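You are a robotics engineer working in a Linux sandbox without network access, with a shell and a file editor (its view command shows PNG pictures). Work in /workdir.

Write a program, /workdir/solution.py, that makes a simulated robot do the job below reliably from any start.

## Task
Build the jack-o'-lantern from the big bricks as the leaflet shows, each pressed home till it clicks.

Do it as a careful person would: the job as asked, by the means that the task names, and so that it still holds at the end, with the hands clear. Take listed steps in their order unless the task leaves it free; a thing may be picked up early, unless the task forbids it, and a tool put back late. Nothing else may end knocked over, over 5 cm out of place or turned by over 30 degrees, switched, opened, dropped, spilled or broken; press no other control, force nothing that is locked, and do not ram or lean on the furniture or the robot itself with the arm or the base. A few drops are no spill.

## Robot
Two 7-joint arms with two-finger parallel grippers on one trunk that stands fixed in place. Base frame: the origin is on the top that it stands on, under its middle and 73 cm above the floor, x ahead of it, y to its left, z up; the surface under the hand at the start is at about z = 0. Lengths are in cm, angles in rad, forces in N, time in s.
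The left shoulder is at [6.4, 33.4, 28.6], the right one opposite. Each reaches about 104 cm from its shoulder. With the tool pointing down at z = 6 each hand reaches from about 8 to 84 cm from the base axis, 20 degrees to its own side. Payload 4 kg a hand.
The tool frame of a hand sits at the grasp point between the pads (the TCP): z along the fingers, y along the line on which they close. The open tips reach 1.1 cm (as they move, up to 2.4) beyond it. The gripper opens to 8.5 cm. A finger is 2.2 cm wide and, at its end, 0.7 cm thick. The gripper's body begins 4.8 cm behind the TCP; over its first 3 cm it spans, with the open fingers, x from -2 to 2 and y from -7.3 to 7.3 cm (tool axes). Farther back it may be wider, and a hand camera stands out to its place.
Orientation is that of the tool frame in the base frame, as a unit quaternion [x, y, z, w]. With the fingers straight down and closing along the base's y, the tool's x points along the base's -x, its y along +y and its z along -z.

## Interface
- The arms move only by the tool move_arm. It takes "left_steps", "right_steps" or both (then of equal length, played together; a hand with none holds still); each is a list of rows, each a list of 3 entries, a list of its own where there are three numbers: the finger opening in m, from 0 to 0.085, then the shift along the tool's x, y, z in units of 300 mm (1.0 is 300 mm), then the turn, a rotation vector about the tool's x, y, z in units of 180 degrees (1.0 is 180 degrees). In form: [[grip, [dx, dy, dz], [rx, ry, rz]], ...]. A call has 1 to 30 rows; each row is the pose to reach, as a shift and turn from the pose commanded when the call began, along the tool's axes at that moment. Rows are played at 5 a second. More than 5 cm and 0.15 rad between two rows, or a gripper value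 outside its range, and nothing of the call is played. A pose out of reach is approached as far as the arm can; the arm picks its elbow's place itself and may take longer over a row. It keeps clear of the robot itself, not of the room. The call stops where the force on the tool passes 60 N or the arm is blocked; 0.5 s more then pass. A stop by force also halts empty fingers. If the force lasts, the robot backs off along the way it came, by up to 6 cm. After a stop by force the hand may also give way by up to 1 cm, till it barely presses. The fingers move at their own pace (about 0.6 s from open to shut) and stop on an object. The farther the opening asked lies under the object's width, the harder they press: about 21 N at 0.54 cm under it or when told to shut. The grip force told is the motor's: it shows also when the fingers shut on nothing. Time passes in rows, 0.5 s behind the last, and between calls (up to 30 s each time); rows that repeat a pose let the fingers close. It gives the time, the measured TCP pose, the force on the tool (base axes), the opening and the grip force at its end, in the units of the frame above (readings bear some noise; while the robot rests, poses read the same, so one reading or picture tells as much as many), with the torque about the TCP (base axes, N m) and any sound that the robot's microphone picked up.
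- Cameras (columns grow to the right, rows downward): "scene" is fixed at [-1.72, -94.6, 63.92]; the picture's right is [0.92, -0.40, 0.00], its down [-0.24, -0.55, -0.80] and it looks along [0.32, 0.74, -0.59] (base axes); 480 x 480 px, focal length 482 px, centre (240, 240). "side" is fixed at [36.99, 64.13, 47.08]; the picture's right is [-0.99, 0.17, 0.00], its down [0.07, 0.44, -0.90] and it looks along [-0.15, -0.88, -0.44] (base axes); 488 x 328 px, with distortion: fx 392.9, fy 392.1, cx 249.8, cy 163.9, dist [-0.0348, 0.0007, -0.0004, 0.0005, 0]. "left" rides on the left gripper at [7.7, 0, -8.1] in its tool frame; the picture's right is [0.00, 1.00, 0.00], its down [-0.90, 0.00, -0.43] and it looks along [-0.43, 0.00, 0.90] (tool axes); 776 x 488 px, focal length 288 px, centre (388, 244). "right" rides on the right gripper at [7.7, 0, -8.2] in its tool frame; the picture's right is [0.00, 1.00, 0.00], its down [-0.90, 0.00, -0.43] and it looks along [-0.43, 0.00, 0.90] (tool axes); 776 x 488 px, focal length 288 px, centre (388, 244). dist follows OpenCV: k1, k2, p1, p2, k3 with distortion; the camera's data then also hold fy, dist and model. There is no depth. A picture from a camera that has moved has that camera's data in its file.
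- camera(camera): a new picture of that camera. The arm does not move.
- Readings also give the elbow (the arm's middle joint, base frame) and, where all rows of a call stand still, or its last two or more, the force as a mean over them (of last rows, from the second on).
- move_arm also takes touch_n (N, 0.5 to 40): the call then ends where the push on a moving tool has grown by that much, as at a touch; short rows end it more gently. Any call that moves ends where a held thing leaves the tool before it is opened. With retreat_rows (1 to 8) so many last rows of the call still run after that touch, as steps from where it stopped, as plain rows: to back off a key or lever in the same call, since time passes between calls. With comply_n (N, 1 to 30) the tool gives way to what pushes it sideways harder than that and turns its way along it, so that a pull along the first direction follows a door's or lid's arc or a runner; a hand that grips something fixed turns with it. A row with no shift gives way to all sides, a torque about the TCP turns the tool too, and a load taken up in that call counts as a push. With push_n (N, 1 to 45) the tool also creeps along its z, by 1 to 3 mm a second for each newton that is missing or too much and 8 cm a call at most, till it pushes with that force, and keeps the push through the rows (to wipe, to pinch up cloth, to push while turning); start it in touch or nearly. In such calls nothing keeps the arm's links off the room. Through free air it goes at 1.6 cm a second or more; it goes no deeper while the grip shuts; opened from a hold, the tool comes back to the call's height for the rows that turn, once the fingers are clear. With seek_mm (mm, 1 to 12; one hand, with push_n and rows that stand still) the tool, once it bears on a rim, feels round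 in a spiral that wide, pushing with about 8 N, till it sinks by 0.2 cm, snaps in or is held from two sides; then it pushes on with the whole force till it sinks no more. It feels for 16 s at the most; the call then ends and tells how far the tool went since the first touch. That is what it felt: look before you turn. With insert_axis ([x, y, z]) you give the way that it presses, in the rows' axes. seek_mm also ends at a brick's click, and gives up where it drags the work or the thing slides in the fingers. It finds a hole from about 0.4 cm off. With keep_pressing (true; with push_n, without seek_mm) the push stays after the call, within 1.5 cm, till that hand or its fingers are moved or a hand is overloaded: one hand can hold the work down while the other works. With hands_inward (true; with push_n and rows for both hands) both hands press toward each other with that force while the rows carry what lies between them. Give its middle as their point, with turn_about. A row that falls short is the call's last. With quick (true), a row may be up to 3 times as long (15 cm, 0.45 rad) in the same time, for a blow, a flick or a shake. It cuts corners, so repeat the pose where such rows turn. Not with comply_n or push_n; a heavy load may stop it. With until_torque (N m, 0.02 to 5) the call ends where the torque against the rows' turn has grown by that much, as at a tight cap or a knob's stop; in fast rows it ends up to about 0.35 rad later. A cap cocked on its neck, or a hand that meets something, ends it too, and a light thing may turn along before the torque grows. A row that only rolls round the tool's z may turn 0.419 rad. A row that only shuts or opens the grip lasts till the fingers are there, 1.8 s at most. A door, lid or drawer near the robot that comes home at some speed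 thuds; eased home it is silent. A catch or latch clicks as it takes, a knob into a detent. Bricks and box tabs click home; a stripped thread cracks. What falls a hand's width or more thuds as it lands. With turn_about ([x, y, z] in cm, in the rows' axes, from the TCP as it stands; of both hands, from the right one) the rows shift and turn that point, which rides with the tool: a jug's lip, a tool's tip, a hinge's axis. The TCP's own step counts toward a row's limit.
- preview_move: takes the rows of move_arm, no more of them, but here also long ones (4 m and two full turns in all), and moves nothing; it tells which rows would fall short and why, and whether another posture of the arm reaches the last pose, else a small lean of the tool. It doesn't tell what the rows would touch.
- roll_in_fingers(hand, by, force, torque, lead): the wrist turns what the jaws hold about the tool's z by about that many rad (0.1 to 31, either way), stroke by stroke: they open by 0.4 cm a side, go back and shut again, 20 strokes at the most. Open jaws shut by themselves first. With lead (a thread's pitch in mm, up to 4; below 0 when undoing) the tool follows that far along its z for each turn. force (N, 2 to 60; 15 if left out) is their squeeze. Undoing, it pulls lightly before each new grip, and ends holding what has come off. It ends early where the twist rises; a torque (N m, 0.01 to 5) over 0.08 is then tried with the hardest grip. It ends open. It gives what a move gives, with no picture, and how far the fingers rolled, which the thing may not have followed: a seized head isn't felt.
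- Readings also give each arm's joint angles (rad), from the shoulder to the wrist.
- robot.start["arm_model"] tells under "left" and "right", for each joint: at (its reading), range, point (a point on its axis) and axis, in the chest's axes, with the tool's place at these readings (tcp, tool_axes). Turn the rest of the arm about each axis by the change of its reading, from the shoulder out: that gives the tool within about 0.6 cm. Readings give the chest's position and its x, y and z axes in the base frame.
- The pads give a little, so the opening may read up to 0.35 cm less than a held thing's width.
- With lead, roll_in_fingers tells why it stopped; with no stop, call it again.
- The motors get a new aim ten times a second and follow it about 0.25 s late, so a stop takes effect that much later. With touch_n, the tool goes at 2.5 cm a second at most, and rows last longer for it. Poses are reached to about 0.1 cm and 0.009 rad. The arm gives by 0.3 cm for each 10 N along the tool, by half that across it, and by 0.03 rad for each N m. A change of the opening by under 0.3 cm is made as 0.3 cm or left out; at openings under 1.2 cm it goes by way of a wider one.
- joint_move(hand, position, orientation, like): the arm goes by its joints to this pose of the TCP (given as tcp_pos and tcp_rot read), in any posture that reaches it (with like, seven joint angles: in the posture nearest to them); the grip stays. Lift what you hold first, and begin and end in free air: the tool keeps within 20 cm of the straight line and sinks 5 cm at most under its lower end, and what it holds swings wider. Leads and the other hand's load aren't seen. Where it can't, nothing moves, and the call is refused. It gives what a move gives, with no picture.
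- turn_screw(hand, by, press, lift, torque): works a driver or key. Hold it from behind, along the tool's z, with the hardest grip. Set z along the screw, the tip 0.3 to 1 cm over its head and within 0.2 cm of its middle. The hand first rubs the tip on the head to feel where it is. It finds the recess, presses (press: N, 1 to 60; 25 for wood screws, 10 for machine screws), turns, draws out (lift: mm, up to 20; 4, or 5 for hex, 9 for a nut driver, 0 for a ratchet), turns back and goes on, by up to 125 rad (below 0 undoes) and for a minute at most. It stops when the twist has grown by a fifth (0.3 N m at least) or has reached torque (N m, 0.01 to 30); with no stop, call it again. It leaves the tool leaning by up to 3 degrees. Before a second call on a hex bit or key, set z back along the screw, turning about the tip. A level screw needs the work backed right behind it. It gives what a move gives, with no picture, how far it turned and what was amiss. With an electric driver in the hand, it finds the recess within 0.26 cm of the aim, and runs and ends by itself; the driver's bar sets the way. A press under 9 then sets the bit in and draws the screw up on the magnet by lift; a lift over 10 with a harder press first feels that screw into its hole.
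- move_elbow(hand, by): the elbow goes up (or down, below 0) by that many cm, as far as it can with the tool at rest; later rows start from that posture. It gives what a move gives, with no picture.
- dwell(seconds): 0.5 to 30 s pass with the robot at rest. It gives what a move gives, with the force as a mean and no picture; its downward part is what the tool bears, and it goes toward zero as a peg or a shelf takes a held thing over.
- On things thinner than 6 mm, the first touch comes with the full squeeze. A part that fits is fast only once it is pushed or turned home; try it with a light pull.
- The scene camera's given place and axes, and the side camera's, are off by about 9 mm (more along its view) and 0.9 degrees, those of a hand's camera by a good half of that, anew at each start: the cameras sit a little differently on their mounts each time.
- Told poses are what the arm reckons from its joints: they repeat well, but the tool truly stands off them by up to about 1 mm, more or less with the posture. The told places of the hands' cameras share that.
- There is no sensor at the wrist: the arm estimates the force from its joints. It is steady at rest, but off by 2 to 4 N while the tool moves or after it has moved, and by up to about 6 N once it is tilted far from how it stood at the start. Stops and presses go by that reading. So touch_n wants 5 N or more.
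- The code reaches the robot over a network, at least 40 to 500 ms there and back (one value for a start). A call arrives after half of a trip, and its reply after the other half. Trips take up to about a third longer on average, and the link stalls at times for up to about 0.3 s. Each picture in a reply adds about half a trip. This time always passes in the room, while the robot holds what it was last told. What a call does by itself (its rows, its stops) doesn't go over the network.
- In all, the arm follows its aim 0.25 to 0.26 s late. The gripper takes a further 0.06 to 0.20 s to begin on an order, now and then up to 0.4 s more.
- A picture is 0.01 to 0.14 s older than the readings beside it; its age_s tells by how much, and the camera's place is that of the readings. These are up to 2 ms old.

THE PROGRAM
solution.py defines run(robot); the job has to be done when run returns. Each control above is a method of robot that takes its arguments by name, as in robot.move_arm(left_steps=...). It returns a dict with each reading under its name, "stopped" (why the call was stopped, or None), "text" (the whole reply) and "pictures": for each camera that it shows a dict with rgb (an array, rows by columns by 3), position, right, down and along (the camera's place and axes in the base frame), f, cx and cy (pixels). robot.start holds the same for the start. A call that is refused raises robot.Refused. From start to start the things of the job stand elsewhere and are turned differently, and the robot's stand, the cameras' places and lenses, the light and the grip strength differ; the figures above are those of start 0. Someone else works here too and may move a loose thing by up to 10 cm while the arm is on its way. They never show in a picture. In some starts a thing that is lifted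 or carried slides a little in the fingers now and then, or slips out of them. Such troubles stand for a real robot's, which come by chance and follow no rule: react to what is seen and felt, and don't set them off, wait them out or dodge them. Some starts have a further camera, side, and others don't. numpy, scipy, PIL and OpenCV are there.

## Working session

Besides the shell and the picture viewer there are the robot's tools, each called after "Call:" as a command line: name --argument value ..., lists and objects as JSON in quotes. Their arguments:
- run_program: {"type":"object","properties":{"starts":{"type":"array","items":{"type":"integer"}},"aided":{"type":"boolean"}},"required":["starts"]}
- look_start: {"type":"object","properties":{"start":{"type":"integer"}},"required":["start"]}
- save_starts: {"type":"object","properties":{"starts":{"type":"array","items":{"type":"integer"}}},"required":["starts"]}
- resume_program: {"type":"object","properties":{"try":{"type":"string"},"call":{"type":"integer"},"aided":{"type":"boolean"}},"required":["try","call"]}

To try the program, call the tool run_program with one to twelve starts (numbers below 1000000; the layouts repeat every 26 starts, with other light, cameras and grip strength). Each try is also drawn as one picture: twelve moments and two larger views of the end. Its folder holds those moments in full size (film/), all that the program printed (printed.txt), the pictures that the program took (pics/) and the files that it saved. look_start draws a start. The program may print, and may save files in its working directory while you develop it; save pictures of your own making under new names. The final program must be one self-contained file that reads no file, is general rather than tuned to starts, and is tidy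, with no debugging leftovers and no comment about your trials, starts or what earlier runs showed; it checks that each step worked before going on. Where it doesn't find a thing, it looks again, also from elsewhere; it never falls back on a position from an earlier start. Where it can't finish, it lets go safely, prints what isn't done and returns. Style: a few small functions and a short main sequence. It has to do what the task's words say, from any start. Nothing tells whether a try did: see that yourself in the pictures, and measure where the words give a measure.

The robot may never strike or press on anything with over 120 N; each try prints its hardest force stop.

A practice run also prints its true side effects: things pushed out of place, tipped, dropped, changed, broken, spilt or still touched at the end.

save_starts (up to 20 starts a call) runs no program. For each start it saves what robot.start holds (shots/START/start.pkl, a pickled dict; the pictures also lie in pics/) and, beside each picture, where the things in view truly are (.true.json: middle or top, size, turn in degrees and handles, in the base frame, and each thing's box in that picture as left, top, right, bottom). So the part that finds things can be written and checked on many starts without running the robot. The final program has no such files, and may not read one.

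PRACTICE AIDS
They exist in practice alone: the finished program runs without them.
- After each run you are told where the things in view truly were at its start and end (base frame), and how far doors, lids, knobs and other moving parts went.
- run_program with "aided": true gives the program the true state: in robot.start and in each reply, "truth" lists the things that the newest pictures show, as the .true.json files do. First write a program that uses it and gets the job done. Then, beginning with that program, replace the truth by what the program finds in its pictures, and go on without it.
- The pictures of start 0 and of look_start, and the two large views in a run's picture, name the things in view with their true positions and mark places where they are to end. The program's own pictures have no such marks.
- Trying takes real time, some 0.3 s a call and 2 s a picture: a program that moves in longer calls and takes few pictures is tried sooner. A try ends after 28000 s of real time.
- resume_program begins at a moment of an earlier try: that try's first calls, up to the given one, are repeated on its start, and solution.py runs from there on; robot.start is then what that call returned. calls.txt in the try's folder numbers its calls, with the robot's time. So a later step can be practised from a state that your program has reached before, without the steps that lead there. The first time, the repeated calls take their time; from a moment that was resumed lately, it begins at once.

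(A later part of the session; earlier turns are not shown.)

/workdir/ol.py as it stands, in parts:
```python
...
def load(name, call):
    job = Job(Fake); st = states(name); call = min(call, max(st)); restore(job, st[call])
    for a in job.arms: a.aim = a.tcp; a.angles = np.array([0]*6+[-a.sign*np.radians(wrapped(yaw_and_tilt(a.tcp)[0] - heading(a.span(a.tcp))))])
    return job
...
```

View /workdir/tmp/end.png

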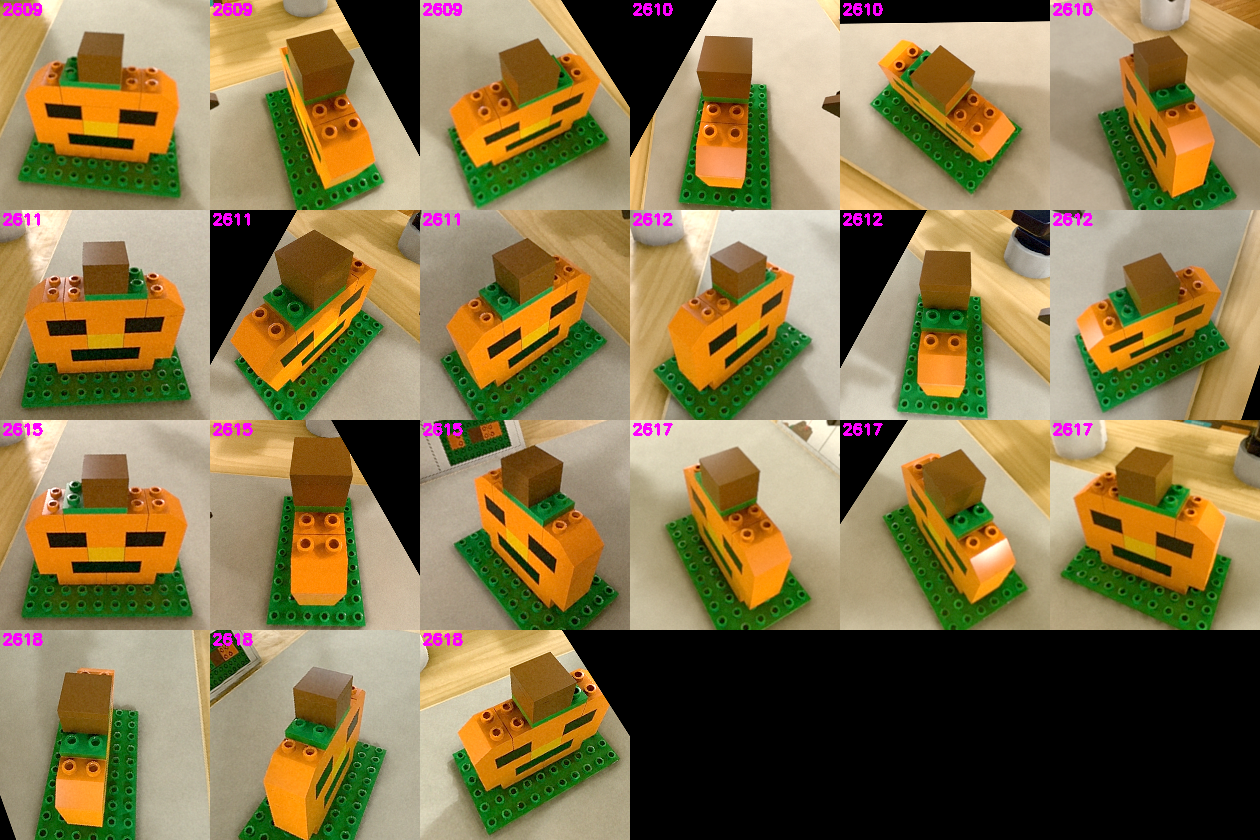

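Call:
run_program --starts '[2603,2608,2613,2614,2619,2620]'

```text
start 2603: the program ran to its end; ended at 1300 s after 673 calls; force stops 0; side effects: none; picture: runs/055_start2603/film.png
truly, at the start (base frame, cm): green base plate middle [18.5, -39.3, 1.4], turned -89.0 degrees; orange two-by-three brick middle [23.5, -21.0, 2.1], turned -162.0 degrees; orange two-by-three brick middle [35.1, -59.5, 2.1], turned -83.0 degrees; orange two-by-two brick middle [38.5, -65.4, 2.1], turned -105.0 degrees; black two-by-four brick middle [35.5, -12.5, 2.1], turned -134.0 degrees; orange two-by-two brick middle [41.5, -48.2, 2.1], turned -155.0 degrees; orange two-by-three brick middle [24.4, -12.4, 2.1], turned -92.0 degrees; yellow two-by-two brick middle [38.6, -25.6, 2.1], turned 143.0 degrees; orange two-by-three brick middle [41.4, -59.0, 2.1], turned -40.0 degrees; orange one-by-two brick middle [14.3, -14.3, 2.1], turned 115.0 degrees; black two-by-two brick middle [11.8, -4.9, 1.7], turned -179.0 degrees; orange two-by-two brick middle [27.2, -35.8, 2.1], turned 78.0 degrees; black two-by-two brick middle [11.9, 3.8, 1.8], turned -140.0 degrees; orange one-by-two brick middle [14.4, 12.2, 2.1], turned 51.0 degrees; orange two-by-two sloped brick middle [42.6, 7.8, 2.1], turned 141.0 degrees; orange two-by-four brick middle [33.7, 15.6, 2.1], turned 44.0 degrees
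truly, at the end (base frame, cm): green base plate middle [32.6, -45.2, 1.4], turned -95.0 degrees; orange two-by-three brick middle [32.2, -49.2, 6.6], turned 85.0 degrees; orange two-by-three brick middle [32.3, -47.6, 2.7], turned 85.0 degrees; orange two-by-two brick middle [33.0, -40.4, 4.6], turned 85.0 degrees; black two-by-four brick middle [32.6, -45.2, 4.6], turned 85.0 degrees; orange two-by-two brick middle [32.1, -50.0, 4.6], turned 85.0 degrees; orange two-by-three brick middle [33.0, -41.2, 6.6], turned -95.0 degrees; yellow two-by-two brick middle [32.6, -45.2, 6.6], turned -5.0 degrees; orange two-by-three brick middle [32.8, -42.8, 2.7], turned -95.0 degrees; orange one-by-two brick middle [32.1, -50.8, 8.5], turned -5.0 degrees; black two-by-two brick middle [32.9, -42.0, 8.5], turned 85.0 degrees; orange two-by-two brick middle [32.6, -45.2, 8.5], turned -95.0 degrees; black two-by-two brick middle [32.3, -48.4, 8.5], turned -95.0 degrees; orange one-by-two brick middle [33.1, -39.6, 8.5], turned 175.0 degrees; orange two-by-two sloped brick middle [33.1, -40.4, 10.4], turned 85.0 degrees; orange two-by-four brick middle [32.6, -45.2, 10.4], turned -95.0 degrees
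Looking again, as the orange 2x3 has slid in the fingers.
Looking again, as the right hand did not get through: stopped in row 14 (right hand): the held thing left the tool.
Looking again, as the jaws did not close on the part.
Done: all parts are pressed home on their seats.

start 2608: the program ran to its end; ended at 1231 s after 582 calls; force stops 0; side effects: none; picture: runs/055_start2608/film.png
truly, at the start (base frame, cm): green base plate middle [27.2, -14.3, 1.4], turned 2.0 degrees; orange two-by-three brick middle [39.7, -42.6, 2.1], turned 10.0 degrees; orange two-by-three brick middle [27.4, -27.6, 2.1], turned -69.0 degrees; orange two-by-two brick middle [36.0, -28.8, 2.1], turned 164.0 degrees; black two-by-four brick middle [39.6, 7.3, 2.1], turned 136.0 degrees; orange two-by-two brick middle [42.6, -6.8, 2.1], turned 58.0 degrees; orange two-by-three brick middle [29.6, 5.8, 2.1], turned 64.0 degrees; yellow two-by-two brick middle [38.4, -14.7, 2.1], turned -93.0 degrees; orange two-by-three brick middle [20.4, -28.2, 2.1], turned 66.0 degrees; orange one-by-two brick middle [24.4, 12.2, 2.1], turned 44.0 degrees; black two-by-two brick middle [38.0, 25.4, 2.1], turned -137.0 degrees; orange two-by-two brick middle [26.3, -34.8, 2.1], turned -47.0 degrees; black two-by-two brick middle [27.0, 35.9, 2.1], turned 22.0 degrees; orange one-by-two brick middle [16.6, 26.5, 0.8], turned -84.0 degrees; orange two-by-two sloped brick middle [36.9, 41.5, 2.1], turned -7.0 degrees; orange two-by-four brick middle [48.2, 33.4, 2.1], turned -64.0 degrees
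truly, at the end (base frame, cm): green base plate middle [27.2, -14.9, 1.4], turned 1.0 degrees; orange two-by-three brick middle [31.3, -14.9, 6.6], turned 1.0 degrees; orange two-by-three brick middle [29.6, -14.9, 2.7], turned 1.0 degrees; orange two-by-two brick middle [32.0, -14.9, 4.6], turned -179.0 degrees; black two-by-four brick middle [27.2, -15.0, 4.6], turned -179.0 degrees; orange two-by-two brick middle [22.4, -15.1, 4.6], turned -89.0 degrees; orange two-by-three brick middle [24.8, -15.0, 2.7], turned -179.0 degrees; yellow two-by-two brick middle [27.2, -15.0, 6.6], turned 91.0 degrees; orange two-by-three brick middle [23.2, -15.0, 6.6], turned -179.0 degrees; orange one-by-two brick middle [21.6, -15.1, 8.5], turned -89.0 degrees; black two-by-two brick middle [24.0, -15.0, 8.5], turned -179.0 degrees; orange two-by-two brick middle [27.2, -15.0, 8.5], turned -89.0 degrees; black two-by-two brick middle [30.4, -14.9, 8.5], turned 1.0 degrees; orange one-by-two brick middle [32.9, -14.8, 8.5], turned 91.0 degrees; orange two-by-two sloped brick middle [22.4, -15.1, 10.4], turned -179.0 degrees; orange two-by-four brick middle [27.2, -15.0, 10.4], turned 1.0 degrees
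Looking again, as the jaws did not close on the part.
Looking again, as a finger touched something.
Looking again, as the right hand did not get through: stopped in row 23 (right hand): the held thing left the tool.
Looking again, as the left hand did not get through: stopped in row 21 (left hand): the held thing left the tool.
Done: all parts are pressed home on their seats.

start 2613: the program ran to its end; ended at 1152 s after 607 calls; force stops 0; side effects: none; picture: runs/055_start2613/film.png
truly, at the start (base frame, cm): green base plate middle [24.2, -1.5, 1.4], turned 102.0 degrees; orange two-by-three brick middle [27.0, -39.9, 2.1], turned 113.0 degrees; orange two-by-three brick middle [35.1, -37.0, 2.1], turned -139.0 degrees; orange two-by-two brick middle [29.5, -25.6, 2.1], turned -175.0 degrees; black two-by-four brick middle [41.9, 12.0, 2.1], turned 140.0 degrees; orange two-by-two brick middle [38.6, -1.6, 2.1], turned 81.0 degrees; orange two-by-three brick middle [14.5, 26.1, 2.1], turned 65.0 degrees; yellow two-by-two brick middle [40.5, 4.8, 2.1], turned 40.0 degrees; orange two-by-three brick middle [16.5, -25.3, 2.1], turned -127.0 degrees; orange one-by-two brick middle [12.0, 43.4, 1.7], turned 10.0 degrees; black two-by-two brick middle [14.9, 37.4, 2.1], turned -35.0 degrees; orange two-by-two brick middle [35.8, -30.4, 2.1], turned -87.0 degrees; black two-by-two brick middle [18.6, 15.8, 2.1], turned -57.0 degrees; orange one-by-two brick middle [10.7, 12.6, 0.8], turned -73.0 degrees; orange two-by-two sloped brick middle [29.4, 36.9, 2.1], turned -170.0 degrees; orange two-by-four brick middle [36.1, 43.2, 2.1], turned -62.0 degrees
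truly, at the end (base frame, cm): green base plate middle [24.2, -1.8, 1.4], turned 102.0 degrees; orange two-by-three brick middle [25.0, -5.7, 6.6], turned 102.0 degrees; orange two-by-three brick middle [23.7, 0.6, 2.7], turned 102.0 degrees; orange two-by-two brick middle [25.1, -6.5, 4.6], turned 102.0 degrees; black two-by-four brick middle [24.2, -1.8, 4.6], turned 102.0 degrees; orange two-by-two brick middle [23.2, 2.9, 4.6], turned 102.0 degrees; orange two-by-three brick middle [23.4, 2.1, 6.6], turned 102.0 degrees; yellow two-by-two brick middle [24.2, -1.8, 6.6], turned 12.0 degrees; orange two-by-three brick middle [24.7, -4.2, 2.7], turned 102.0 degrees; orange one-by-two brick middle [25.3, -7.3, 8.5], turned 12.0 degrees; black two-by-two brick middle [24.8, -4.9, 8.5], turned 101.0 degrees; orange two-by-two brick middle [24.2, -1.8, 8.5], turned -78.0 degrees; black two-by-two brick middle [23.5, 1.3, 8.5], turned -78.0 degrees; orange one-by-two brick middle [23.1, 3.7, 8.5], turned -168.0 degrees; orange two-by-two sloped brick middle [25.1, -6.5, 10.4], turned -79.0 degrees; orange two-by-four brick middle [24.2, -1.8, 10.4], turned -79.0 degrees
Done: all parts are pressed home on their seats.

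start 2614: the program ran to its end; ended at 1529 s after 668 calls; force stops 0; side effects: none; picture: runs/055_start2614/film.png
truly, at the start (base frame, cm): green base plate middle [11.8, 16.0, 1.3], turned -88.0 degrees; orange two-by-three brick middle [11.7, -8.9, 1.8], turned 171.0 degrees; orange two-by-three brick middle [40.5, -13.4, 2.1], turned 48.0 degrees; orange two-by-two brick middle [14.1, -1.1, 2.1], turned -54.0 degrees; black two-by-four brick middle [32.2, 8.9, 2.1], turned -173.0 degrees; orange two-by-two brick middle [39.2, 14.9, 2.1], turned 48.0 degrees; orange two-by-three brick middle [17.1, 50.7, 2.1], turned 105.0 degrees; yellow two-by-two brick middle [41.1, 23.5, 2.1], turned -139.0 degrees; orange two-by-three brick middle [33.3, -12.7, 2.1], turned -34.0 degrees; orange one-by-two brick middle [15.5, 41.1, 2.1], turned -23.0 degrees; black two-by-two brick middle [19.1, 36.3, 2.1], turned 35.0 degrees; orange two-by-two brick middle [20.3, -9.6, 2.1], turned -24.0 degrees; black two-by-two brick middle [28.8, 67.3, 2.1], turned 23.0 degrees; orange one-by-two brick middle [19.0, 64.7, 2.1], turned -68.0 degrees; orange two-by-two sloped brick middle [16.7, 30.1, 2.1], turned 27.0 degrees; orange two-by-four brick middle [42.2, 45.7, 2.1], turned -103.0 degrees
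truly, at the end (base frame, cm): green base plate middle [19.3, 15.7, 1.4], turned -88.0 degrees; orange two-by-three brick middle [19.2, 19.7, 6.6], turned -88.0 degrees; orange two-by-three brick middle [19.2, 18.1, 2.7], turned 92.0 degrees; orange two-by-two brick middle [19.3, 15.7, 8.5], turned 92.0 degrees; black two-by-four brick middle [19.3, 15.7, 4.6], turned -88.0 degrees; orange two-by-two brick middle [19.1, 20.5, 4.6], turned 92.0 degrees; orange two-by-three brick middle [19.4, 11.7, 6.6], turned -88.0 degrees; yellow two-by-two brick middle [19.3, 15.7, 6.6], turned -178.0 degrees; orange two-by-three brick middle [19.4, 13.3, 2.7], turned -88.0 degrees; orange one-by-two brick middle [19.5, 10.1, 8.5], turned -178.0 degrees; black two-by-two brick middle [19.2, 18.9, 8.5], turned -178.0 degrees; orange two-by-two brick middle [19.5, 10.9, 4.6], turned 2.0 degrees; black two-by-two brick middle [19.4, 12.5, 8.5], turned -88.0 degrees; orange one-by-two brick middle [19.1, 21.3, 8.5], turned 2.0 degrees; orange two-by-two sloped brick middle [19.2, 20.5, 10.4], turned 92.0 degrees; orange two-by-four brick middle [19.3, 15.7, 10.4], turned -88.0 degrees
Looking again, as the right hand did not get through: out of reach.
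Looking again, as the right hand did not get through: out of reach.
Looking again, as the jaws did not close on the part.
Done: all parts are pressed home on their seats.

start 2619: the program ran to its end; ended at 940 s after 508 calls; force stops 0; side effects: none; picture: runs/055_start2619/film.png
truly, at the start (base frame, cm): green base plate middle [21.5, 4.5, 1.4], turned -79.0 degrees; orange two-by-three brick middle [36.6, -27.6, 2.1], turned -175.0 degrees; orange two-by-three brick middle [34.5, 10.4, 2.1], turned -53.0 degrees; orange two-by-two brick middle [27.4, -29.7, 2.1], turned 4.0 degrees; black two-by-four brick middle [45.9, 25.8, 2.1], turned -39.0 degrees; orange two-by-two brick middle [45.5, 3.2, 2.1], turned 58.0 degrees; orange two-by-three brick middle [16.7, 46.0, 1.8], turned 25.0 degrees; yellow two-by-two brick middle [45.2, 15.4, 2.1], turned -34.0 degrees; orange two-by-three brick middle [26.3, -23.0, 2.1], turned 129.0 degrees; orange one-by-two brick middle [36.7, 17.1, 2.1], turned -91.0 degrees; black two-by-two brick middle [18.8, 36.6, 2.1], turned -26.0 degrees; orange two-by-two brick middle [16.9, -29.0, 1.8], turned 106.0 degrees; black two-by-two brick middle [35.5, -0.1, 2.1], turned 104.0 degrees; orange one-by-two brick middle [30.3, 37.1, 2.1], turned -115.0 degrees; orange two-by-two sloped brick middle [44.0, 32.3, 2.1], turned -158.0 degrees; orange two-by-four brick middle [41.1, 37.7, 2.1], turned 173.0 degrees
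truly, at the end (base frame, cm): green base plate middle [22.2, 4.3, 1.4], turned -78.0 degrees; orange two-by-three brick middle [22.7, 2.0, 2.7], turned -78.0 degrees; orange two-by-three brick middle [21.6, 6.7, 2.7], turned 102.0 degrees; orange two-by-two brick middle [23.2, -0.4, 4.6], turned 12.0 degrees; black two-by-four brick middle [22.2, 4.3, 4.6], turned -77.0 degrees; orange two-by-two brick middle [21.1, 9.0, 4.6], turned 103.0 degrees; orange two-by-three brick middle [23.0, 0.4, 6.6], turned 103.0 degrees; yellow two-by-two brick middle [22.2, 4.3, 6.6], turned 12.0 degrees; orange two-by-three brick middle [21.3, 8.2, 6.6], turned 103.0 degrees; orange one-by-two brick middle [21.0, 9.8, 8.5], turned -167.0 degrees; black two-by-two brick middle [22.9, 1.2, 8.5], turned 103.0 degrees; orange two-by-two brick middle [22.2, 4.3, 8.5], turned 13.0 degrees; black two-by-two brick middle [21.5, 7.5, 8.5], turned 103.0 degrees; orange one-by-two brick middle [23.4, -1.1, 8.5], turned 13.0 degrees; orange two-by-two sloped brick middle [21.1, 9.0, 10.4], turned 103.0 degrees; orange two-by-four brick middle [22.2, 4.3, 10.4], turned 102.0 degrees
Done: all parts are pressed home on their seats.

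start 2620: the program ran to its end; ended at 1020 s after 542 calls; force stops 0; side effects: none; picture: runs/055_start2620/film.png
truly, at the start (base frame, cm): green base plate middle [15.7, -16.7, 1.2], turned -104.0 degrees; orange two-by-three brick middle [30.0, 2.3, 2.1], turned 80.0 degrees; orange two-by-three brick middle [38.2, -40.7, 2.1], turned 1.0 degrees; orange two-by-two brick middle [31.5, -41.7, 2.1], turned -22.0 degrees; black two-by-four brick middle [43.0, 16.0, 2.1], turned 80.0 degrees; orange two-by-two brick middle [46.3, -9.0, 2.1], turned 162.0 degrees; orange two-by-three brick middle [32.7, 12.4, 2.1], turned -151.0 degrees; yellow two-by-two brick middle [39.9, 7.3, 2.1], turned -59.0 degrees; orange two-by-three brick middle [29.5, -29.0, 2.1], turned -72.0 degrees; orange one-by-two brick middle [20.7, 12.5, 2.1], turned 122.0 degrees; black two-by-two brick middle [22.5, 5.9, 2.1], turned -61.0 degrees; orange two-by-two brick middle [32.2, -7.7, 2.1], turned -127.0 degrees; black two-by-two brick middle [20.8, 40.6, 2.1], turned 153.0 degrees; orange one-by-two brick middle [39.1, 25.1, 2.1], turned 157.0 degrees; orange two-by-two sloped brick middle [29.1, 35.0, 2.1], turned -87.0 degrees; orange two-by-four brick middle [46.3, 29.8, 2.1], turned -2.0 degrees
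truly, at the end (base frame, cm): green base plate middle [25.3, -16.5, 1.4], turned -105.0 degrees; orange two-by-three brick middle [25.9, -14.2, 2.7], turned -105.0 degrees; orange two-by-three brick middle [24.3, -20.4, 6.6], turned -105.0 degrees; orange two-by-two brick middle [25.3, -16.5, 8.5], turned 75.0 degrees; black two-by-four brick middle [25.3, -16.5, 4.6], turned 75.0 degrees; orange two-by-two brick middle [24.1, -21.2, 4.6], turned 165.0 degrees; orange two-by-three brick middle [26.4, -12.6, 6.6], turned -105.0 degrees; yellow two-by-two brick middle [25.3, -16.5, 6.6], turned -15.0 degrees; orange two-by-three brick middle [24.7, -18.8, 2.7], turned -105.0 degrees; orange one-by-two brick middle [26.8, -11.1, 8.5], turned 165.0 degrees; black two-by-two brick middle [26.2, -13.4, 8.5], turned -105.0 degrees; orange two-by-two brick middle [26.6, -11.9, 4.6], turned -105.0 degrees; black two-by-two brick middle [24.5, -19.6, 8.5], turned 75.0 degrees; orange one-by-two brick middle [23.9, -21.9, 8.5], turned -15.0 degrees; orange two-by-two sloped brick middle [24.1, -21.2, 10.4], turned -105.0 degrees; orange two-by-four brick middle [25.3, -16.5, 10.4], turned -105.0 degrees
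Done: all parts are pressed home on their seats.
```

```bash
cd /workdir && md5sum solution.py keep/final_053.py
python endv.py 055 32.6,-45.2 27.2,-14.9 24.2,-1.8 19.3,15.7 22.2,4.3 25.3,-16.5
```

```text
cab3e0386071ce41baa4b0fe738de3ac  solution.py
cab3e0386071ce41baa4b0fe738de3ac  keep/final_053.py
```

View /workdir/tmp/end.png

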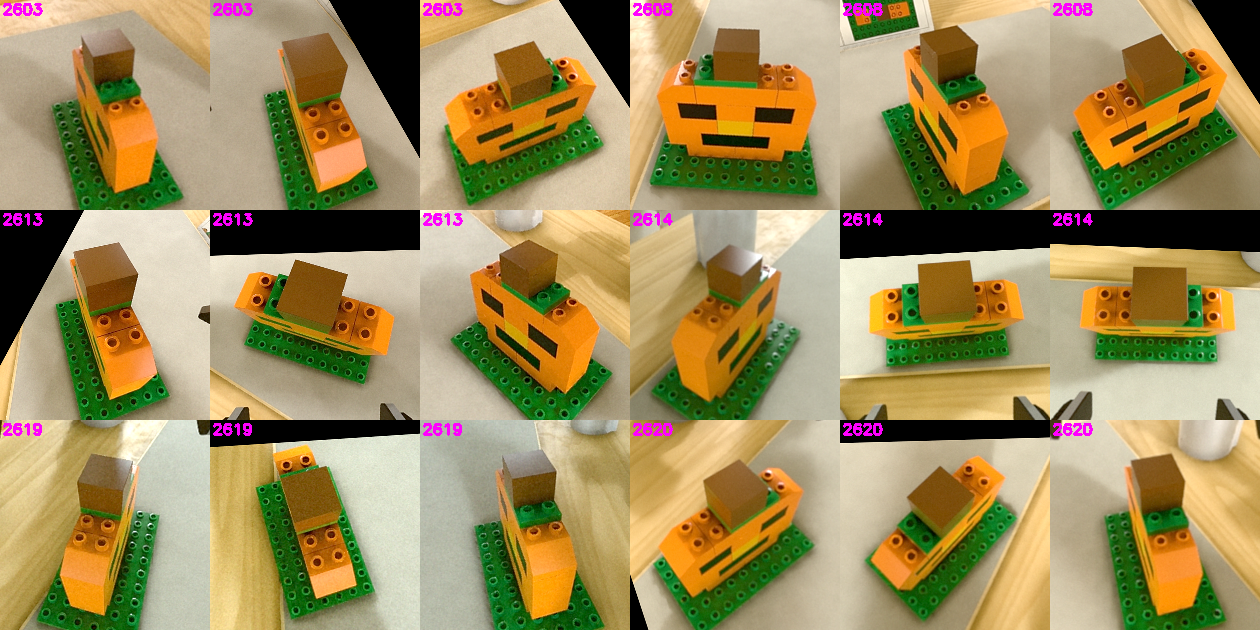

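Call:
run_program --starts '[2616,2621,2622,2623,2624,2625]'

```text
start 2616: the program ran to its end; ended at 1327 s after 654 calls; force stops 0; side effects: none; picture: runs/056_start2616/film.png
truly, at the start (base frame, cm): green base plate middle [22.7, -22.0, 1.4], turned 68.0 degrees; orange two-by-three brick middle [19.2, -44.9, 2.1], turned 63.0 degrees; orange two-by-three brick middle [49.3, -48.9, 2.1], turned 156.0 degrees; orange two-by-two brick middle [42.2, -57.0, 2.1], turned -54.0 degrees; black two-by-four brick middle [48.6, -9.0, 2.1], turned -102.0 degrees; orange two-by-two brick middle [43.6, -17.9, 2.1], turned -87.0 degrees; orange two-by-three brick middle [19.9, -2.1, 2.1], turned -71.0 degrees; yellow two-by-two brick middle [47.8, -41.9, 2.1], turned 17.0 degrees; orange two-by-three brick middle [32.8, -47.4, 2.1], turned 75.0 degrees; orange one-by-two brick middle [15.3, 6.1, 0.8], turned 81.0 degrees; black two-by-two brick middle [27.6, -8.5, 2.1], turned 175.0 degrees; orange two-by-two brick middle [33.7, -65.1, 2.1], turned 5.0 degrees; black two-by-two brick middle [36.8, -32.8, 2.1], turned -125.0 degrees; orange one-by-two brick middle [27.8, 10.8, 2.1], turned 120.0 degrees; orange two-by-two sloped brick middle [38.0, 10.6, 2.1], turned 72.0 degrees; orange two-by-four brick middle [35.5, -2.8, 2.1], turned -148.0 degrees
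truly, at the end (base frame, cm): green base plate middle [23.1, -23.0, 1.4], turned 67.0 degrees; orange two-by-three brick middle [22.1, -25.2, 2.7], turned 67.0 degrees; orange two-by-three brick middle [24.7, -19.3, 6.6], turned 67.0 degrees; orange two-by-two brick middle [21.2, -27.4, 4.6], turned 157.0 degrees; black two-by-four brick middle [23.1, -23.0, 4.6], turned -113.0 degrees; orange two-by-two brick middle [25.0, -18.6, 4.6], turned -113.0 degrees; orange two-by-three brick middle [24.0, -20.8, 2.7], turned -113.0 degrees; yellow two-by-two brick middle [23.1, -23.0, 6.6], turned -113.0 degrees; orange two-by-three brick middle [21.5, -26.7, 6.6], turned 67.0 degrees; orange one-by-two brick middle [20.9, -28.2, 8.5], turned 157.0 degrees; black two-by-two brick middle [24.3, -20.1, 8.5], turned 157.0 degrees; orange two-by-two brick middle [23.1, -23.0, 8.5], turned -113.0 degrees; black two-by-two brick middle [21.8, -26.0, 8.5], turned 67.0 degrees; orange one-by-two brick middle [25.3, -17.9, 8.5], turned 157.0 degrees; orange two-by-two sloped brick middle [25.0, -18.6, 10.4], turned 67.0 degrees; orange two-by-four brick middle [23.1, -23.0, 10.4], turned -113.0 degrees
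Looking again, as the left hand did not get through: stopped in row 8 (left hand): the held thing left the tool.
Looking again, as the right hand did not get through: stopped in row 10 (right hand): the held thing left the tool.
Looking again, as the left hand did not get through: stopped in row 7 (left hand): the held thing left the tool.
Looking again, as the orange slope is no longer where it was.
Done: all parts are pressed home on their seats.

start 2621: the program ran to its end; ended at 1123 s after 552 calls; force stops 0; side effects: none; picture: runs/056_start2621/film.png
truly, at the start (base frame, cm): green base plate middle [31.0, -3.6, 1.4], turned -89.0 degrees; orange two-by-three brick middle [22.2, 4.1, 2.1], turned -82.0 degrees; orange two-by-three brick middle [34.0, -19.8, 2.1], turned 77.0 degrees; orange two-by-two brick middle [24.9, -24.4, 2.1], turned 16.0 degrees; black two-by-four brick middle [45.8, 3.8, 2.1], turned 83.0 degrees; orange two-by-two brick middle [43.8, -17.9, 2.1], turned 105.0 degrees; orange two-by-three brick middle [47.8, 21.9, 2.1], turned -105.0 degrees; yellow two-by-two brick middle [42.2, 10.4, 2.1], turned 15.0 degrees; orange two-by-three brick middle [18.2, -31.1, 2.1], turned -156.0 degrees; orange one-by-two brick middle [44.0, 37.7, 2.1], turned -58.0 degrees; black two-by-two brick middle [22.2, 10.7, 2.1], turned -11.0 degrees; orange two-by-two brick middle [48.9, -28.0, 2.1], turned -127.0 degrees; black two-by-two brick middle [32.1, 41.6, 2.1], turned 24.0 degrees; orange one-by-two brick middle [24.8, 37.0, 2.1], turned -1.0 degrees; orange two-by-two sloped brick middle [35.9, 16.8, 2.1], turned -73.0 degrees; orange two-by-four brick middle [16.7, 26.1, 1.8], turned -21.0 degrees
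truly, at the end (base frame, cm): green base plate middle [30.9, -3.5, 1.4], turned -88.0 degrees; orange two-by-three brick middle [30.8, 0.5, 6.6], turned -88.0 degrees; orange two-by-three brick middle [30.9, -1.1, 2.7], turned 92.0 degrees; orange two-by-two brick middle [31.1, -8.3, 4.6], turned -88.0 degrees; black two-by-four brick middle [30.9, -3.5, 4.6], turned 92.0 degrees; orange two-by-two brick middle [30.8, 1.3, 4.6], turned 92.0 degrees; orange two-by-three brick middle [31.0, -5.9, 2.7], turned -88.0 degrees; yellow two-by-two brick middle [30.9, -3.5, 6.6], turned 2.0 degrees; orange two-by-three brick middle [31.1, -7.5, 6.6], turned 92.0 degrees; orange one-by-two brick middle [30.8, 2.1, 8.5], turned -178.0 degrees; black two-by-two brick middle [30.8, -0.3, 8.5], turned 2.0 degrees; orange two-by-two brick middle [30.9, -3.5, 8.5], turned 2.0 degrees; black two-by-two brick middle [31.1, -6.7, 8.5], turned -88.0 degrees; orange one-by-two brick middle [31.1, -9.1, 8.5], turned 2.0 degrees; orange two-by-two sloped brick middle [30.8, 1.3, 10.4], turned 92.0 degrees; orange two-by-four brick middle [30.9, -3.5, 10.4], turned 92.0 degrees
One click was not heard, though the orange slope is pressed down to its seat.
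Done: all parts are pressed home on their seats.

start 2622: the program ran to its end; ended at 1221 s after 590 calls; force stops 0; side effects: none; picture: runs/056_start2622/film.png
truly, at the start (base frame, cm): green base plate middle [29.4, -4.4, 1.4], turned -89.0 degrees; orange two-by-three brick middle [43.4, -38.0, 2.1], turned -95.0 degrees; orange two-by-three brick middle [17.2, -32.0, 2.1], turned -118.0 degrees; orange two-by-two brick middle [38.2, -37.7, 2.1], turned 56.0 degrees; black two-by-four brick middle [41.2, 2.1, 2.1], turned -25.0 degrees; orange two-by-two brick middle [46.7, -21.6, 2.1], turned 21.0 degrees; orange two-by-three brick middle [46.4, 19.9, 2.1], turned -161.0 degrees; yellow two-by-two brick middle [47.1, -15.8, 2.1], turned -126.0 degrees; orange two-by-three brick middle [30.8, -41.1, 2.1], turned 157.0 degrees; orange one-by-two brick middle [14.9, 38.6, 0.8], turned -120.0 degrees; black two-by-two brick middle [27.9, 10.7, 2.1], turned 178.0 degrees; orange two-by-two brick middle [23.2, -42.1, 2.1], turned 119.0 degrees; black two-by-two brick middle [36.4, 40.3, 2.1], turned 60.0 degrees; orange one-by-two brick middle [21.0, 41.5, 2.1], turned 81.0 degrees; orange two-by-two sloped brick middle [17.1, 31.9, 2.1], turned -52.0 degrees; orange two-by-four brick middle [17.7, 7.4, 2.1], turned -155.0 degrees
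truly, at the end (base frame, cm): green base plate middle [29.5, -4.5, 1.4], turned -90.0 degrees; orange two-by-three brick middle [29.5, -0.5, 6.6], turned -90.0 degrees; orange two-by-three brick middle [29.5, -8.5, 6.6], turned 90.0 degrees; orange two-by-two brick middle [29.5, 0.3, 4.6], turned -180.0 degrees; black two-by-four brick middle [29.5, -4.5, 4.6], turned -90.0 degrees; orange two-by-two brick middle [29.5, -9.3, 4.6], turned -90.0 degrees; orange two-by-three brick middle [29.5, -2.1, 2.7], turned 90.0 degrees; yellow two-by-two brick middle [29.5, -4.5, 6.6], turned -180.0 degrees; orange two-by-three brick middle [29.5, -6.9, 2.7], turned -90.0 degrees; orange one-by-two brick middle [29.5, -10.1, 8.5], turned 0.0 degrees; black two-by-two brick middle [29.5, -1.3, 8.5], turned -90.0 degrees; orange two-by-two brick middle [29.5, -4.5, 8.5], turned 0.0 degrees; black two-by-two brick middle [29.5, -7.7, 8.5], turned 0.0 degrees; orange one-by-two brick middle [29.5, 1.1, 8.5], turned -180.0 degrees; orange two-by-two sloped brick middle [29.5, 0.3, 10.4], turned 90.0 degrees; orange two-by-four brick middle [29.5, -4.5, 10.4], turned -90.0 degrees
Looking again, as the yellow 2x2 is no longer where it was.
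Done: all parts are pressed home on their seats.

start 2623: the program ran to its end; ended at 1009 s after 558 calls; force stops 0; side effects: none; picture: runs/056_start2623/film.png
truly, at the start (base frame, cm): green base plate middle [25.1, -1.4, 1.4], turned 90.0 degrees; orange two-by-three brick middle [24.7, -18.8, 2.1], turned -33.0 degrees; orange two-by-three brick middle [13.9, -27.2, 2.1], turned -161.0 degrees; orange two-by-two brick middle [40.7, -22.6, 2.1], turned -28.0 degrees; black two-by-four brick middle [35.8, 15.5, 2.1], turned 69.0 degrees; orange two-by-two brick middle [33.7, -13.5, 2.1], turned -3.0 degrees; orange two-by-three brick middle [40.9, 26.9, 2.1], turned -162.0 degrees; yellow two-by-two brick middle [37.8, 2.9, 2.1], turned -49.0 degrees; orange two-by-three brick middle [14.9, -19.6, 2.1], turned 13.0 degrees; orange one-by-two brick middle [17.3, 13.2, 2.1], turned 32.0 degrees; black two-by-two brick middle [28.5, 34.2, 2.1], turned 77.0 degrees; orange two-by-two brick middle [28.7, -39.1, 2.1], turned -39.0 degrees; black two-by-two brick middle [19.1, 27.1, 2.1], turned 85.0 degrees; orange one-by-two brick middle [29.2, 14.0, 2.1], turned -176.0 degrees; orange two-by-two sloped brick middle [15.5, 38.7, 2.1], turned 137.0 degrees; orange two-by-four brick middle [36.2, 41.4, 2.1], turned -109.0 degrees
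truly, at the end (base frame, cm): green base plate middle [25.3, -1.3, 1.4], turned 90.0 degrees; orange two-by-three brick middle [25.3, 1.0, 2.7], turned -90.0 degrees; orange two-by-three brick middle [25.3, -5.4, 6.6], turned 90.0 degrees; orange two-by-two brick middle [25.3, -6.2, 4.6], turned 0.0 degrees; black two-by-four brick middle [25.3, -1.4, 4.6], turned 90.0 degrees; orange two-by-two brick middle [25.3, 3.4, 4.6], turned 0.0 degrees; orange two-by-three brick middle [25.3, 2.6, 6.6], turned 90.0 degrees; yellow two-by-two brick middle [25.3, -1.4, 6.6], turned -90.0 degrees; orange two-by-three brick middle [25.3, -3.8, 2.7], turned -90.0 degrees; orange one-by-two brick middle [25.3, -7.0, 8.5], turned -180.0 degrees; black two-by-two brick middle [25.3, -4.6, 8.5], turned 91.0 degrees; orange two-by-two brick middle [25.3, -1.4, 8.5], turned -179.0 degrees; black two-by-two brick middle [25.3, 1.8, 8.5], turned 90.0 degrees; orange one-by-two brick middle [25.3, 4.2, 8.5], turned -180.0 degrees; orange two-by-two sloped brick middle [25.3, -6.2, 10.4], turned -90.0 degrees; orange two-by-four brick middle [25.3, -1.4, 10.4], turned 90.0 degrees
Looking again, as the black 2x2 has slid in the fingers.
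Done: all parts are pressed home on their seats.

start 2624: the program ran to its end; ended at 1160 s after 581 calls; force stops 0; side effects: none; picture: runs/056_start2624/film.png
truly, at the start (base frame, cm): green base plate middle [26.0, -25.7, 1.4], turned 163.0 degrees; orange two-by-three brick middle [28.6, -69.9, 2.1], turned 62.0 degrees; orange two-by-three brick middle [33.1, -51.9, 2.1], turned -125.0 degrees; orange two-by-two brick middle [11.7, -56.5, 1.8], turned 131.0 degrees; black two-by-four brick middle [39.1, -25.9, 2.1], turned -90.0 degrees; orange two-by-two brick middle [32.8, -37.3, 2.1], turned 20.0 degrees; orange two-by-three brick middle [27.4, -4.7, 2.1], turned 168.0 degrees; yellow two-by-two brick middle [41.4, -40.6, 2.1], turned 143.0 degrees; orange two-by-three brick middle [40.1, -60.1, 2.1], turned 94.0 degrees; orange one-by-two brick middle [15.9, -2.9, 2.1], turned -39.0 degrees; black two-by-two brick middle [13.7, -12.6, 2.1], turned -85.0 degrees; orange two-by-two brick middle [25.9, -61.9, 2.1], turned -64.0 degrees; black two-by-two brick middle [37.3, 3.0, 2.1], turned -37.0 degrees; orange one-by-two brick middle [15.7, 16.1, 2.1], turned 89.0 degrees; orange two-by-two sloped brick middle [21.8, 3.2, 2.1], turned 89.0 degrees; orange two-by-four brick middle [42.1, 10.1, 2.1], turned 44.0 degrees
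truly, at the end (base frame, cm): green base plate middle [26.3, -26.9, 1.4], turned 164.0 degrees; orange two-by-three brick middle [30.2, -28.0, 6.6], turned 164.0 degrees; orange two-by-three brick middle [28.6, -27.5, 2.7], turned -16.0 degrees; orange two-by-two brick middle [26.3, -26.9, 8.5], turned 74.0 degrees; black two-by-four brick middle [26.3, -26.9, 4.6], turned -16.0 degrees; orange two-by-two brick middle [21.7, -25.5, 4.6], turned -16.0 degrees; orange two-by-three brick middle [24.0, -26.2, 2.7], turned -16.0 degrees; yellow two-by-two brick middle [26.3, -26.9, 6.6], turned 164.0 degrees; orange two-by-three brick middle [22.5, -25.7, 6.6], turned 164.0 degrees; orange one-by-two brick middle [20.9, -25.3, 8.5], turned 74.0 degrees; black two-by-two brick middle [23.3, -26.0, 8.5], turned 73.0 degrees; orange two-by-two brick middle [30.9, -28.2, 4.6], turned 164.0 degrees; black two-by-two brick middle [29.4, -27.8, 8.5], turned 164.0 degrees; orange one-by-two brick middle [31.7, -28.5, 8.5], turned 74.0 degrees; orange two-by-two sloped brick middle [21.7, -25.5, 10.4], turned 163.0 degrees; orange two-by-four brick middle [26.3, -26.9, 10.4], turned 164.0 degrees
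Looking again, as the orange 2x2 is no longer where it was.
Looking again, as the left hand did not get through: stopped in row 12 (left hand): the held thing left the tool.
Done: all parts are pressed home on their seats.

start 2625: the program ran to its end; ended at 1180 s after 601 calls; force stops 0; side effects: none; picture: runs/056_start2625/film.png
truly, at the start (base frame, cm): green base plate middle [17.7, -24.0, 1.4], turned -94.0 degrees; orange two-by-three brick middle [32.9, -47.5, 2.1], turned 127.0 degrees; orange two-by-three brick middle [43.9, -57.2, 2.1], turned 22.0 degrees; orange two-by-two brick middle [26.1, -60.5, 2.1], turned -62.0 degrees; black two-by-four brick middle [43.7, -27.5, 2.1], turned -168.0 degrees; orange two-by-two brick middle [39.4, -45.1, 2.1], turned 94.0 degrees; orange two-by-three brick middle [34.4, -21.8, 2.1], turned 32.0 degrees; yellow two-by-two brick middle [42.7, -40.1, 2.1], turned 78.0 degrees; orange two-by-three brick middle [23.4, -51.8, 2.1], turned 68.0 degrees; orange one-by-two brick middle [43.7, 18.8, 2.1], turned 77.0 degrees; black two-by-two brick middle [27.0, 12.0, 2.1], turned 116.0 degrees; orange two-by-two brick middle [47.0, -49.9, 2.1], turned 105.0 degrees; black two-by-two brick middle [36.3, -32.8, 2.1], turned -39.0 degrees; orange one-by-two brick middle [45.5, 11.6, 2.1], turned 164.0 degrees; orange two-by-two sloped brick middle [19.4, 3.9, 2.1], turned -68.0 degrees; orange two-by-four brick middle [37.6, 11.2, 2.1], turned 17.0 degrees
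truly, at the end (base frame, cm): green base plate middle [25.1, -24.6, 1.4], turned -94.0 degrees; orange two-by-three brick middle [24.9, -27.0, 2.7], turned 86.0 degrees; orange two-by-three brick middle [25.4, -20.7, 6.6], turned -94.0 degrees; orange two-by-two brick middle [25.1, -24.7, 8.5], turned 176.0 degrees; black two-by-four brick middle [25.1, -24.7, 4.6], turned -94.0 degrees; orange two-by-two brick middle [25.4, -19.9, 4.6], turned -4.0 degrees; orange two-by-three brick middle [25.3, -22.3, 2.7], turned -94.0 degrees; yellow two-by-two brick middle [25.1, -24.7, 6.6], turned -4.0 degrees; orange two-by-three brick middle [24.8, -28.6, 6.6], turned 86.0 degrees; orange one-by-two brick middle [24.7, -30.3, 8.5], turned -4.0 degrees; black two-by-two brick middle [25.3, -21.5, 8.5], turned 86.0 degrees; orange two-by-two brick middle [24.8, -29.4, 4.6], turned -4.0 degrees; black two-by-two brick middle [24.9, -27.9, 8.5], turned -94.0 degrees; orange one-by-two brick middle [25.5, -19.1, 8.5], turned 176.0 degrees; orange two-by-two sloped brick middle [24.8, -29.5, 10.4], turned -94.0 degrees; orange two-by-four brick middle [25.1, -24.7, 10.4], turned 86.0 degrees
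Looking again, as the orange 2x3 is no longer where it was.
Done: all parts are pressed home on their seats.
```

```bash
cd /workdir && md5sum solution.py keep/final_053.py
python endv.py 056 23.1,-23 30.9,-3.5 29.5,-4.5 25.3,-1.3 26.3,-26.9 25.1,-24.6; ls runs/056_start2621 runs/056_start2621/film | head -30; sed -n '405,470p' runs/056_start2621/calls.txt | tr '\n' ';' | cut -c1-2500; echo; grep -l "not heard" runs/*/printed.txt
```

```text
cab3e0386071ce41baa4b0fe738de3ac  solution.py
cab3e0386071ce41baa4b0fe738de3ac  keep/final_053.py
runs/056_start2621:
calls.txt
film
film.png
pics
printed.txt
solution.py

runs/056_start2621/film:
00_0s.png
01_27s.png
02_84s.png
03_114s.png
04_183s.png
05_284s.png
06_362s.png
07_503s.png
08_622s.png
09_773s.png
10_1065s.png
11_1123s.png
405 832.2 s camera;406 834.2 s move_arm;407 836.7 s move_arm;408 836.9 s camera;409 840.5 s move_arm;410 842.0 s move_arm;411 843.5 s move_arm;412 845.1 s move_arm;413 846.6 s move_arm;414 854.0 s move_arm;415 857.1 s move_arm;416 857.4 s camera;417 859.4 s move_arm;418 863.1 s move_arm;419 864.4 s move_arm;420 865.7 s move_arm;421 865.9 s camera;422 868.4 s move_arm;423 868.6 s camera;424 871.5 s move_arm;425 873.1 s move_arm;426 874.4 s move_arm;427 878.4 s move_arm;428 885.6 s move_arm;429 888.1 s move_arm;430 888.3 s camera;431 890.5 s move_arm;432 894.0 s move_arm;433 895.4 s move_arm;434 896.5 s move_arm;435 896.7 s camera;436 901.0 s move_arm;437 901.2 s camera;438 902.5 s move_arm;439 905.1 s move_arm;440 905.3 s camera;441 908.8 s move_arm;442 910.3 s move_arm;443 911.9 s move_arm;444 913.8 s move_arm;445 914.7 s move_arm;446 914.9 s camera;447 918.4 s move_arm;448 920.0 s move_arm;449 921.6 s move_arm;450 923.3 s move_arm;451 924.3 s move_arm;452 924.5 s camera;453 928.0 s move_arm;454 929.5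 s move_arm;455 931.0 s move_arm;456 932.6 s move_arm;457 934.2 s move_arm;458 935.1 s move_arm;459 936.9 s move_arm;460 939.4 s move_arm;461 940.9 s move_arm;462 942.5 s move_arm;463 944.0 s move_arm;464 945.5 s move_arm;465 947.1 s move_arm;466 948.6 s move_arm;467 950.4 s move_arm;468 953.0 s move_arm;469 954.5 s move_arm;470 956.0 s move_arm;

runs/056_start2621/printed.txt
```

View /workdir/tmp/end.png

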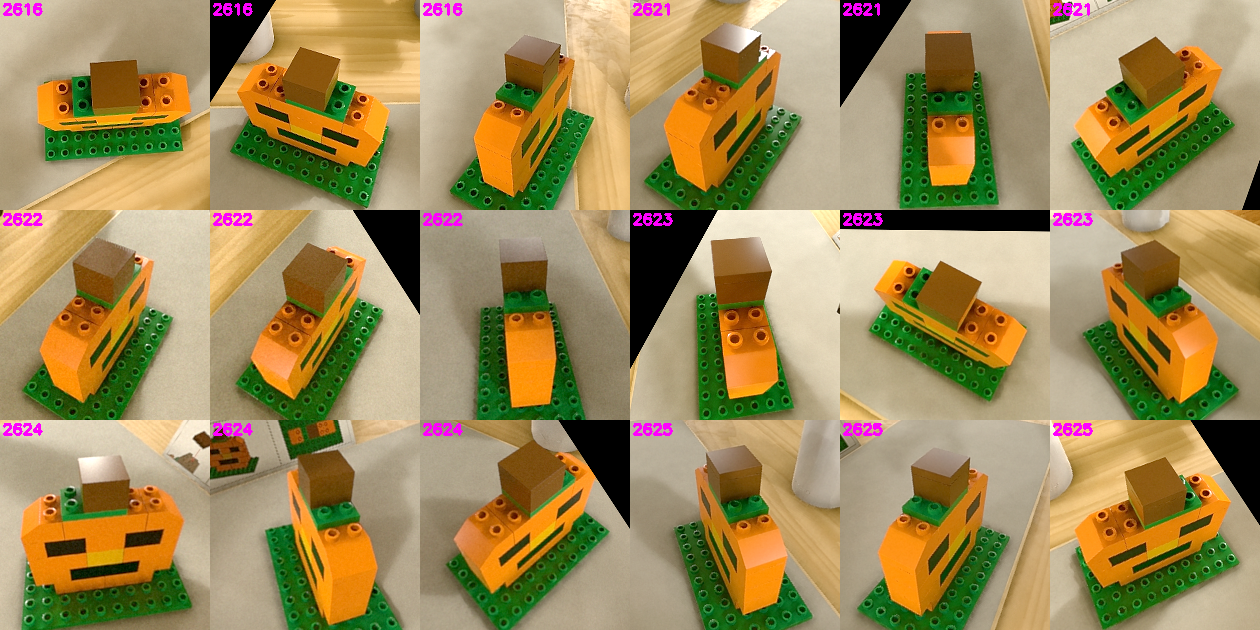

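```bash
cd /workdir && sed -n '470,500p' runs/056_start2621/calls.txt | tr '\n' ';'; python - <<'EOF'
import glob,os,json,cv2,numpy as np
from PIL import Image
name='056_start2621'
calls=[int(l.split()[0]) for l in open(f'runs/{name}/calls.txt') if l.split()[-1]=='camera']
pics=sorted((p for p in glob.glob(f'runs/{name}/pics/*.png') if not os.path.basename(p).startswith('000_')),key=lambda p:int(os.path.basename(p).split('_')[0]))
m=dict(zip(calls[len(calls)-len(pics):],pics))
ims=[]
for c in [k for k in m if 420<k<505][:9]:
    im=np.array(Image.open(m[c]).convert('RGB'))[130:400,238:538]; im=cv2.resize(im,(400,360),interpolation=cv2.INTER_CUBIC)
    d=json.load(open(m[c][:-4]+'.json')); print(c,os.path.basename(m[c]),np.round(d['position'],2),np.round(d['along'],2))
    cv2.putText(im,str(c),(2,16),0,0.6,(255,0,255),2); ims.append(im)
while len(ims)%3: ims.append(0*ims[0])
Image.fromarray(np.vstack([np.hstack(ims[i:i+3]) for i in range(0,len(ims),3)])).save('tmp/s2621.png')
EOF
```

```text
470 956.0 s move_arm;471 957.5 s move_arm;472 959.0 s move_arm;473 960.5 s move_arm;474 962.1 s move_arm;475 963.6 s move_arm;476 966.1 s move_arm;477 967.7 s move_arm;478 969.2 s move_arm;479 970.7 s move_arm;480 972.2 s move_arm;481 973.7 s move_arm;482 975.3 s move_arm;483 981.6 s move_arm;484 985.7 s move_arm;485 985.9 s camera;486 987.5 s move_arm;487 991.0 s move_arm;488 992.3 s move_arm;489 993.7 s move_arm;490 993.9 s camera;491 999.7 s move_arm;492 1000.0 s camera;493 1001.3 s move_arm;494 1003.9 s move_arm;495 1004.1 s camera;496 1007.0 s move_arm;497 1008.5 s move_arm;498 1010.0 s move_arm;499 1011.6 s move_arm;500 1013.3 s move_arm;421 465_left.png [30.82 40.6  10.08] [-0.82 -0.07 -0.57]
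423 467_left.png [34.3  27.56  9.56] [-0.82 -0.   -0.57]
430 474_right.png [29.88 27.58 17.59] [-0.43 -0.   -0.9 ]
435 479_right.png [30.2  27.71 15.03] [-0.43  0.   -0.9 ]
437 481_right.png [30.96 -0.65 23.92] [ 0.01 -0.43 -0.9 ]
440 484_right.png [30.92 -0.63 21.22] [ 0.01 -0.43 -0.9 ]
446 491_right.png [30.95 -0.39 21.12] [ 0.01 -0.45 -0.9 ]
452 497_right.png [30.82 -0.37 21.07] [ 0.01 -0.45 -0.89]
485 531_left.png [44.87 34.19 17.12] [-0.16 -0.4  -0.9 ]
```

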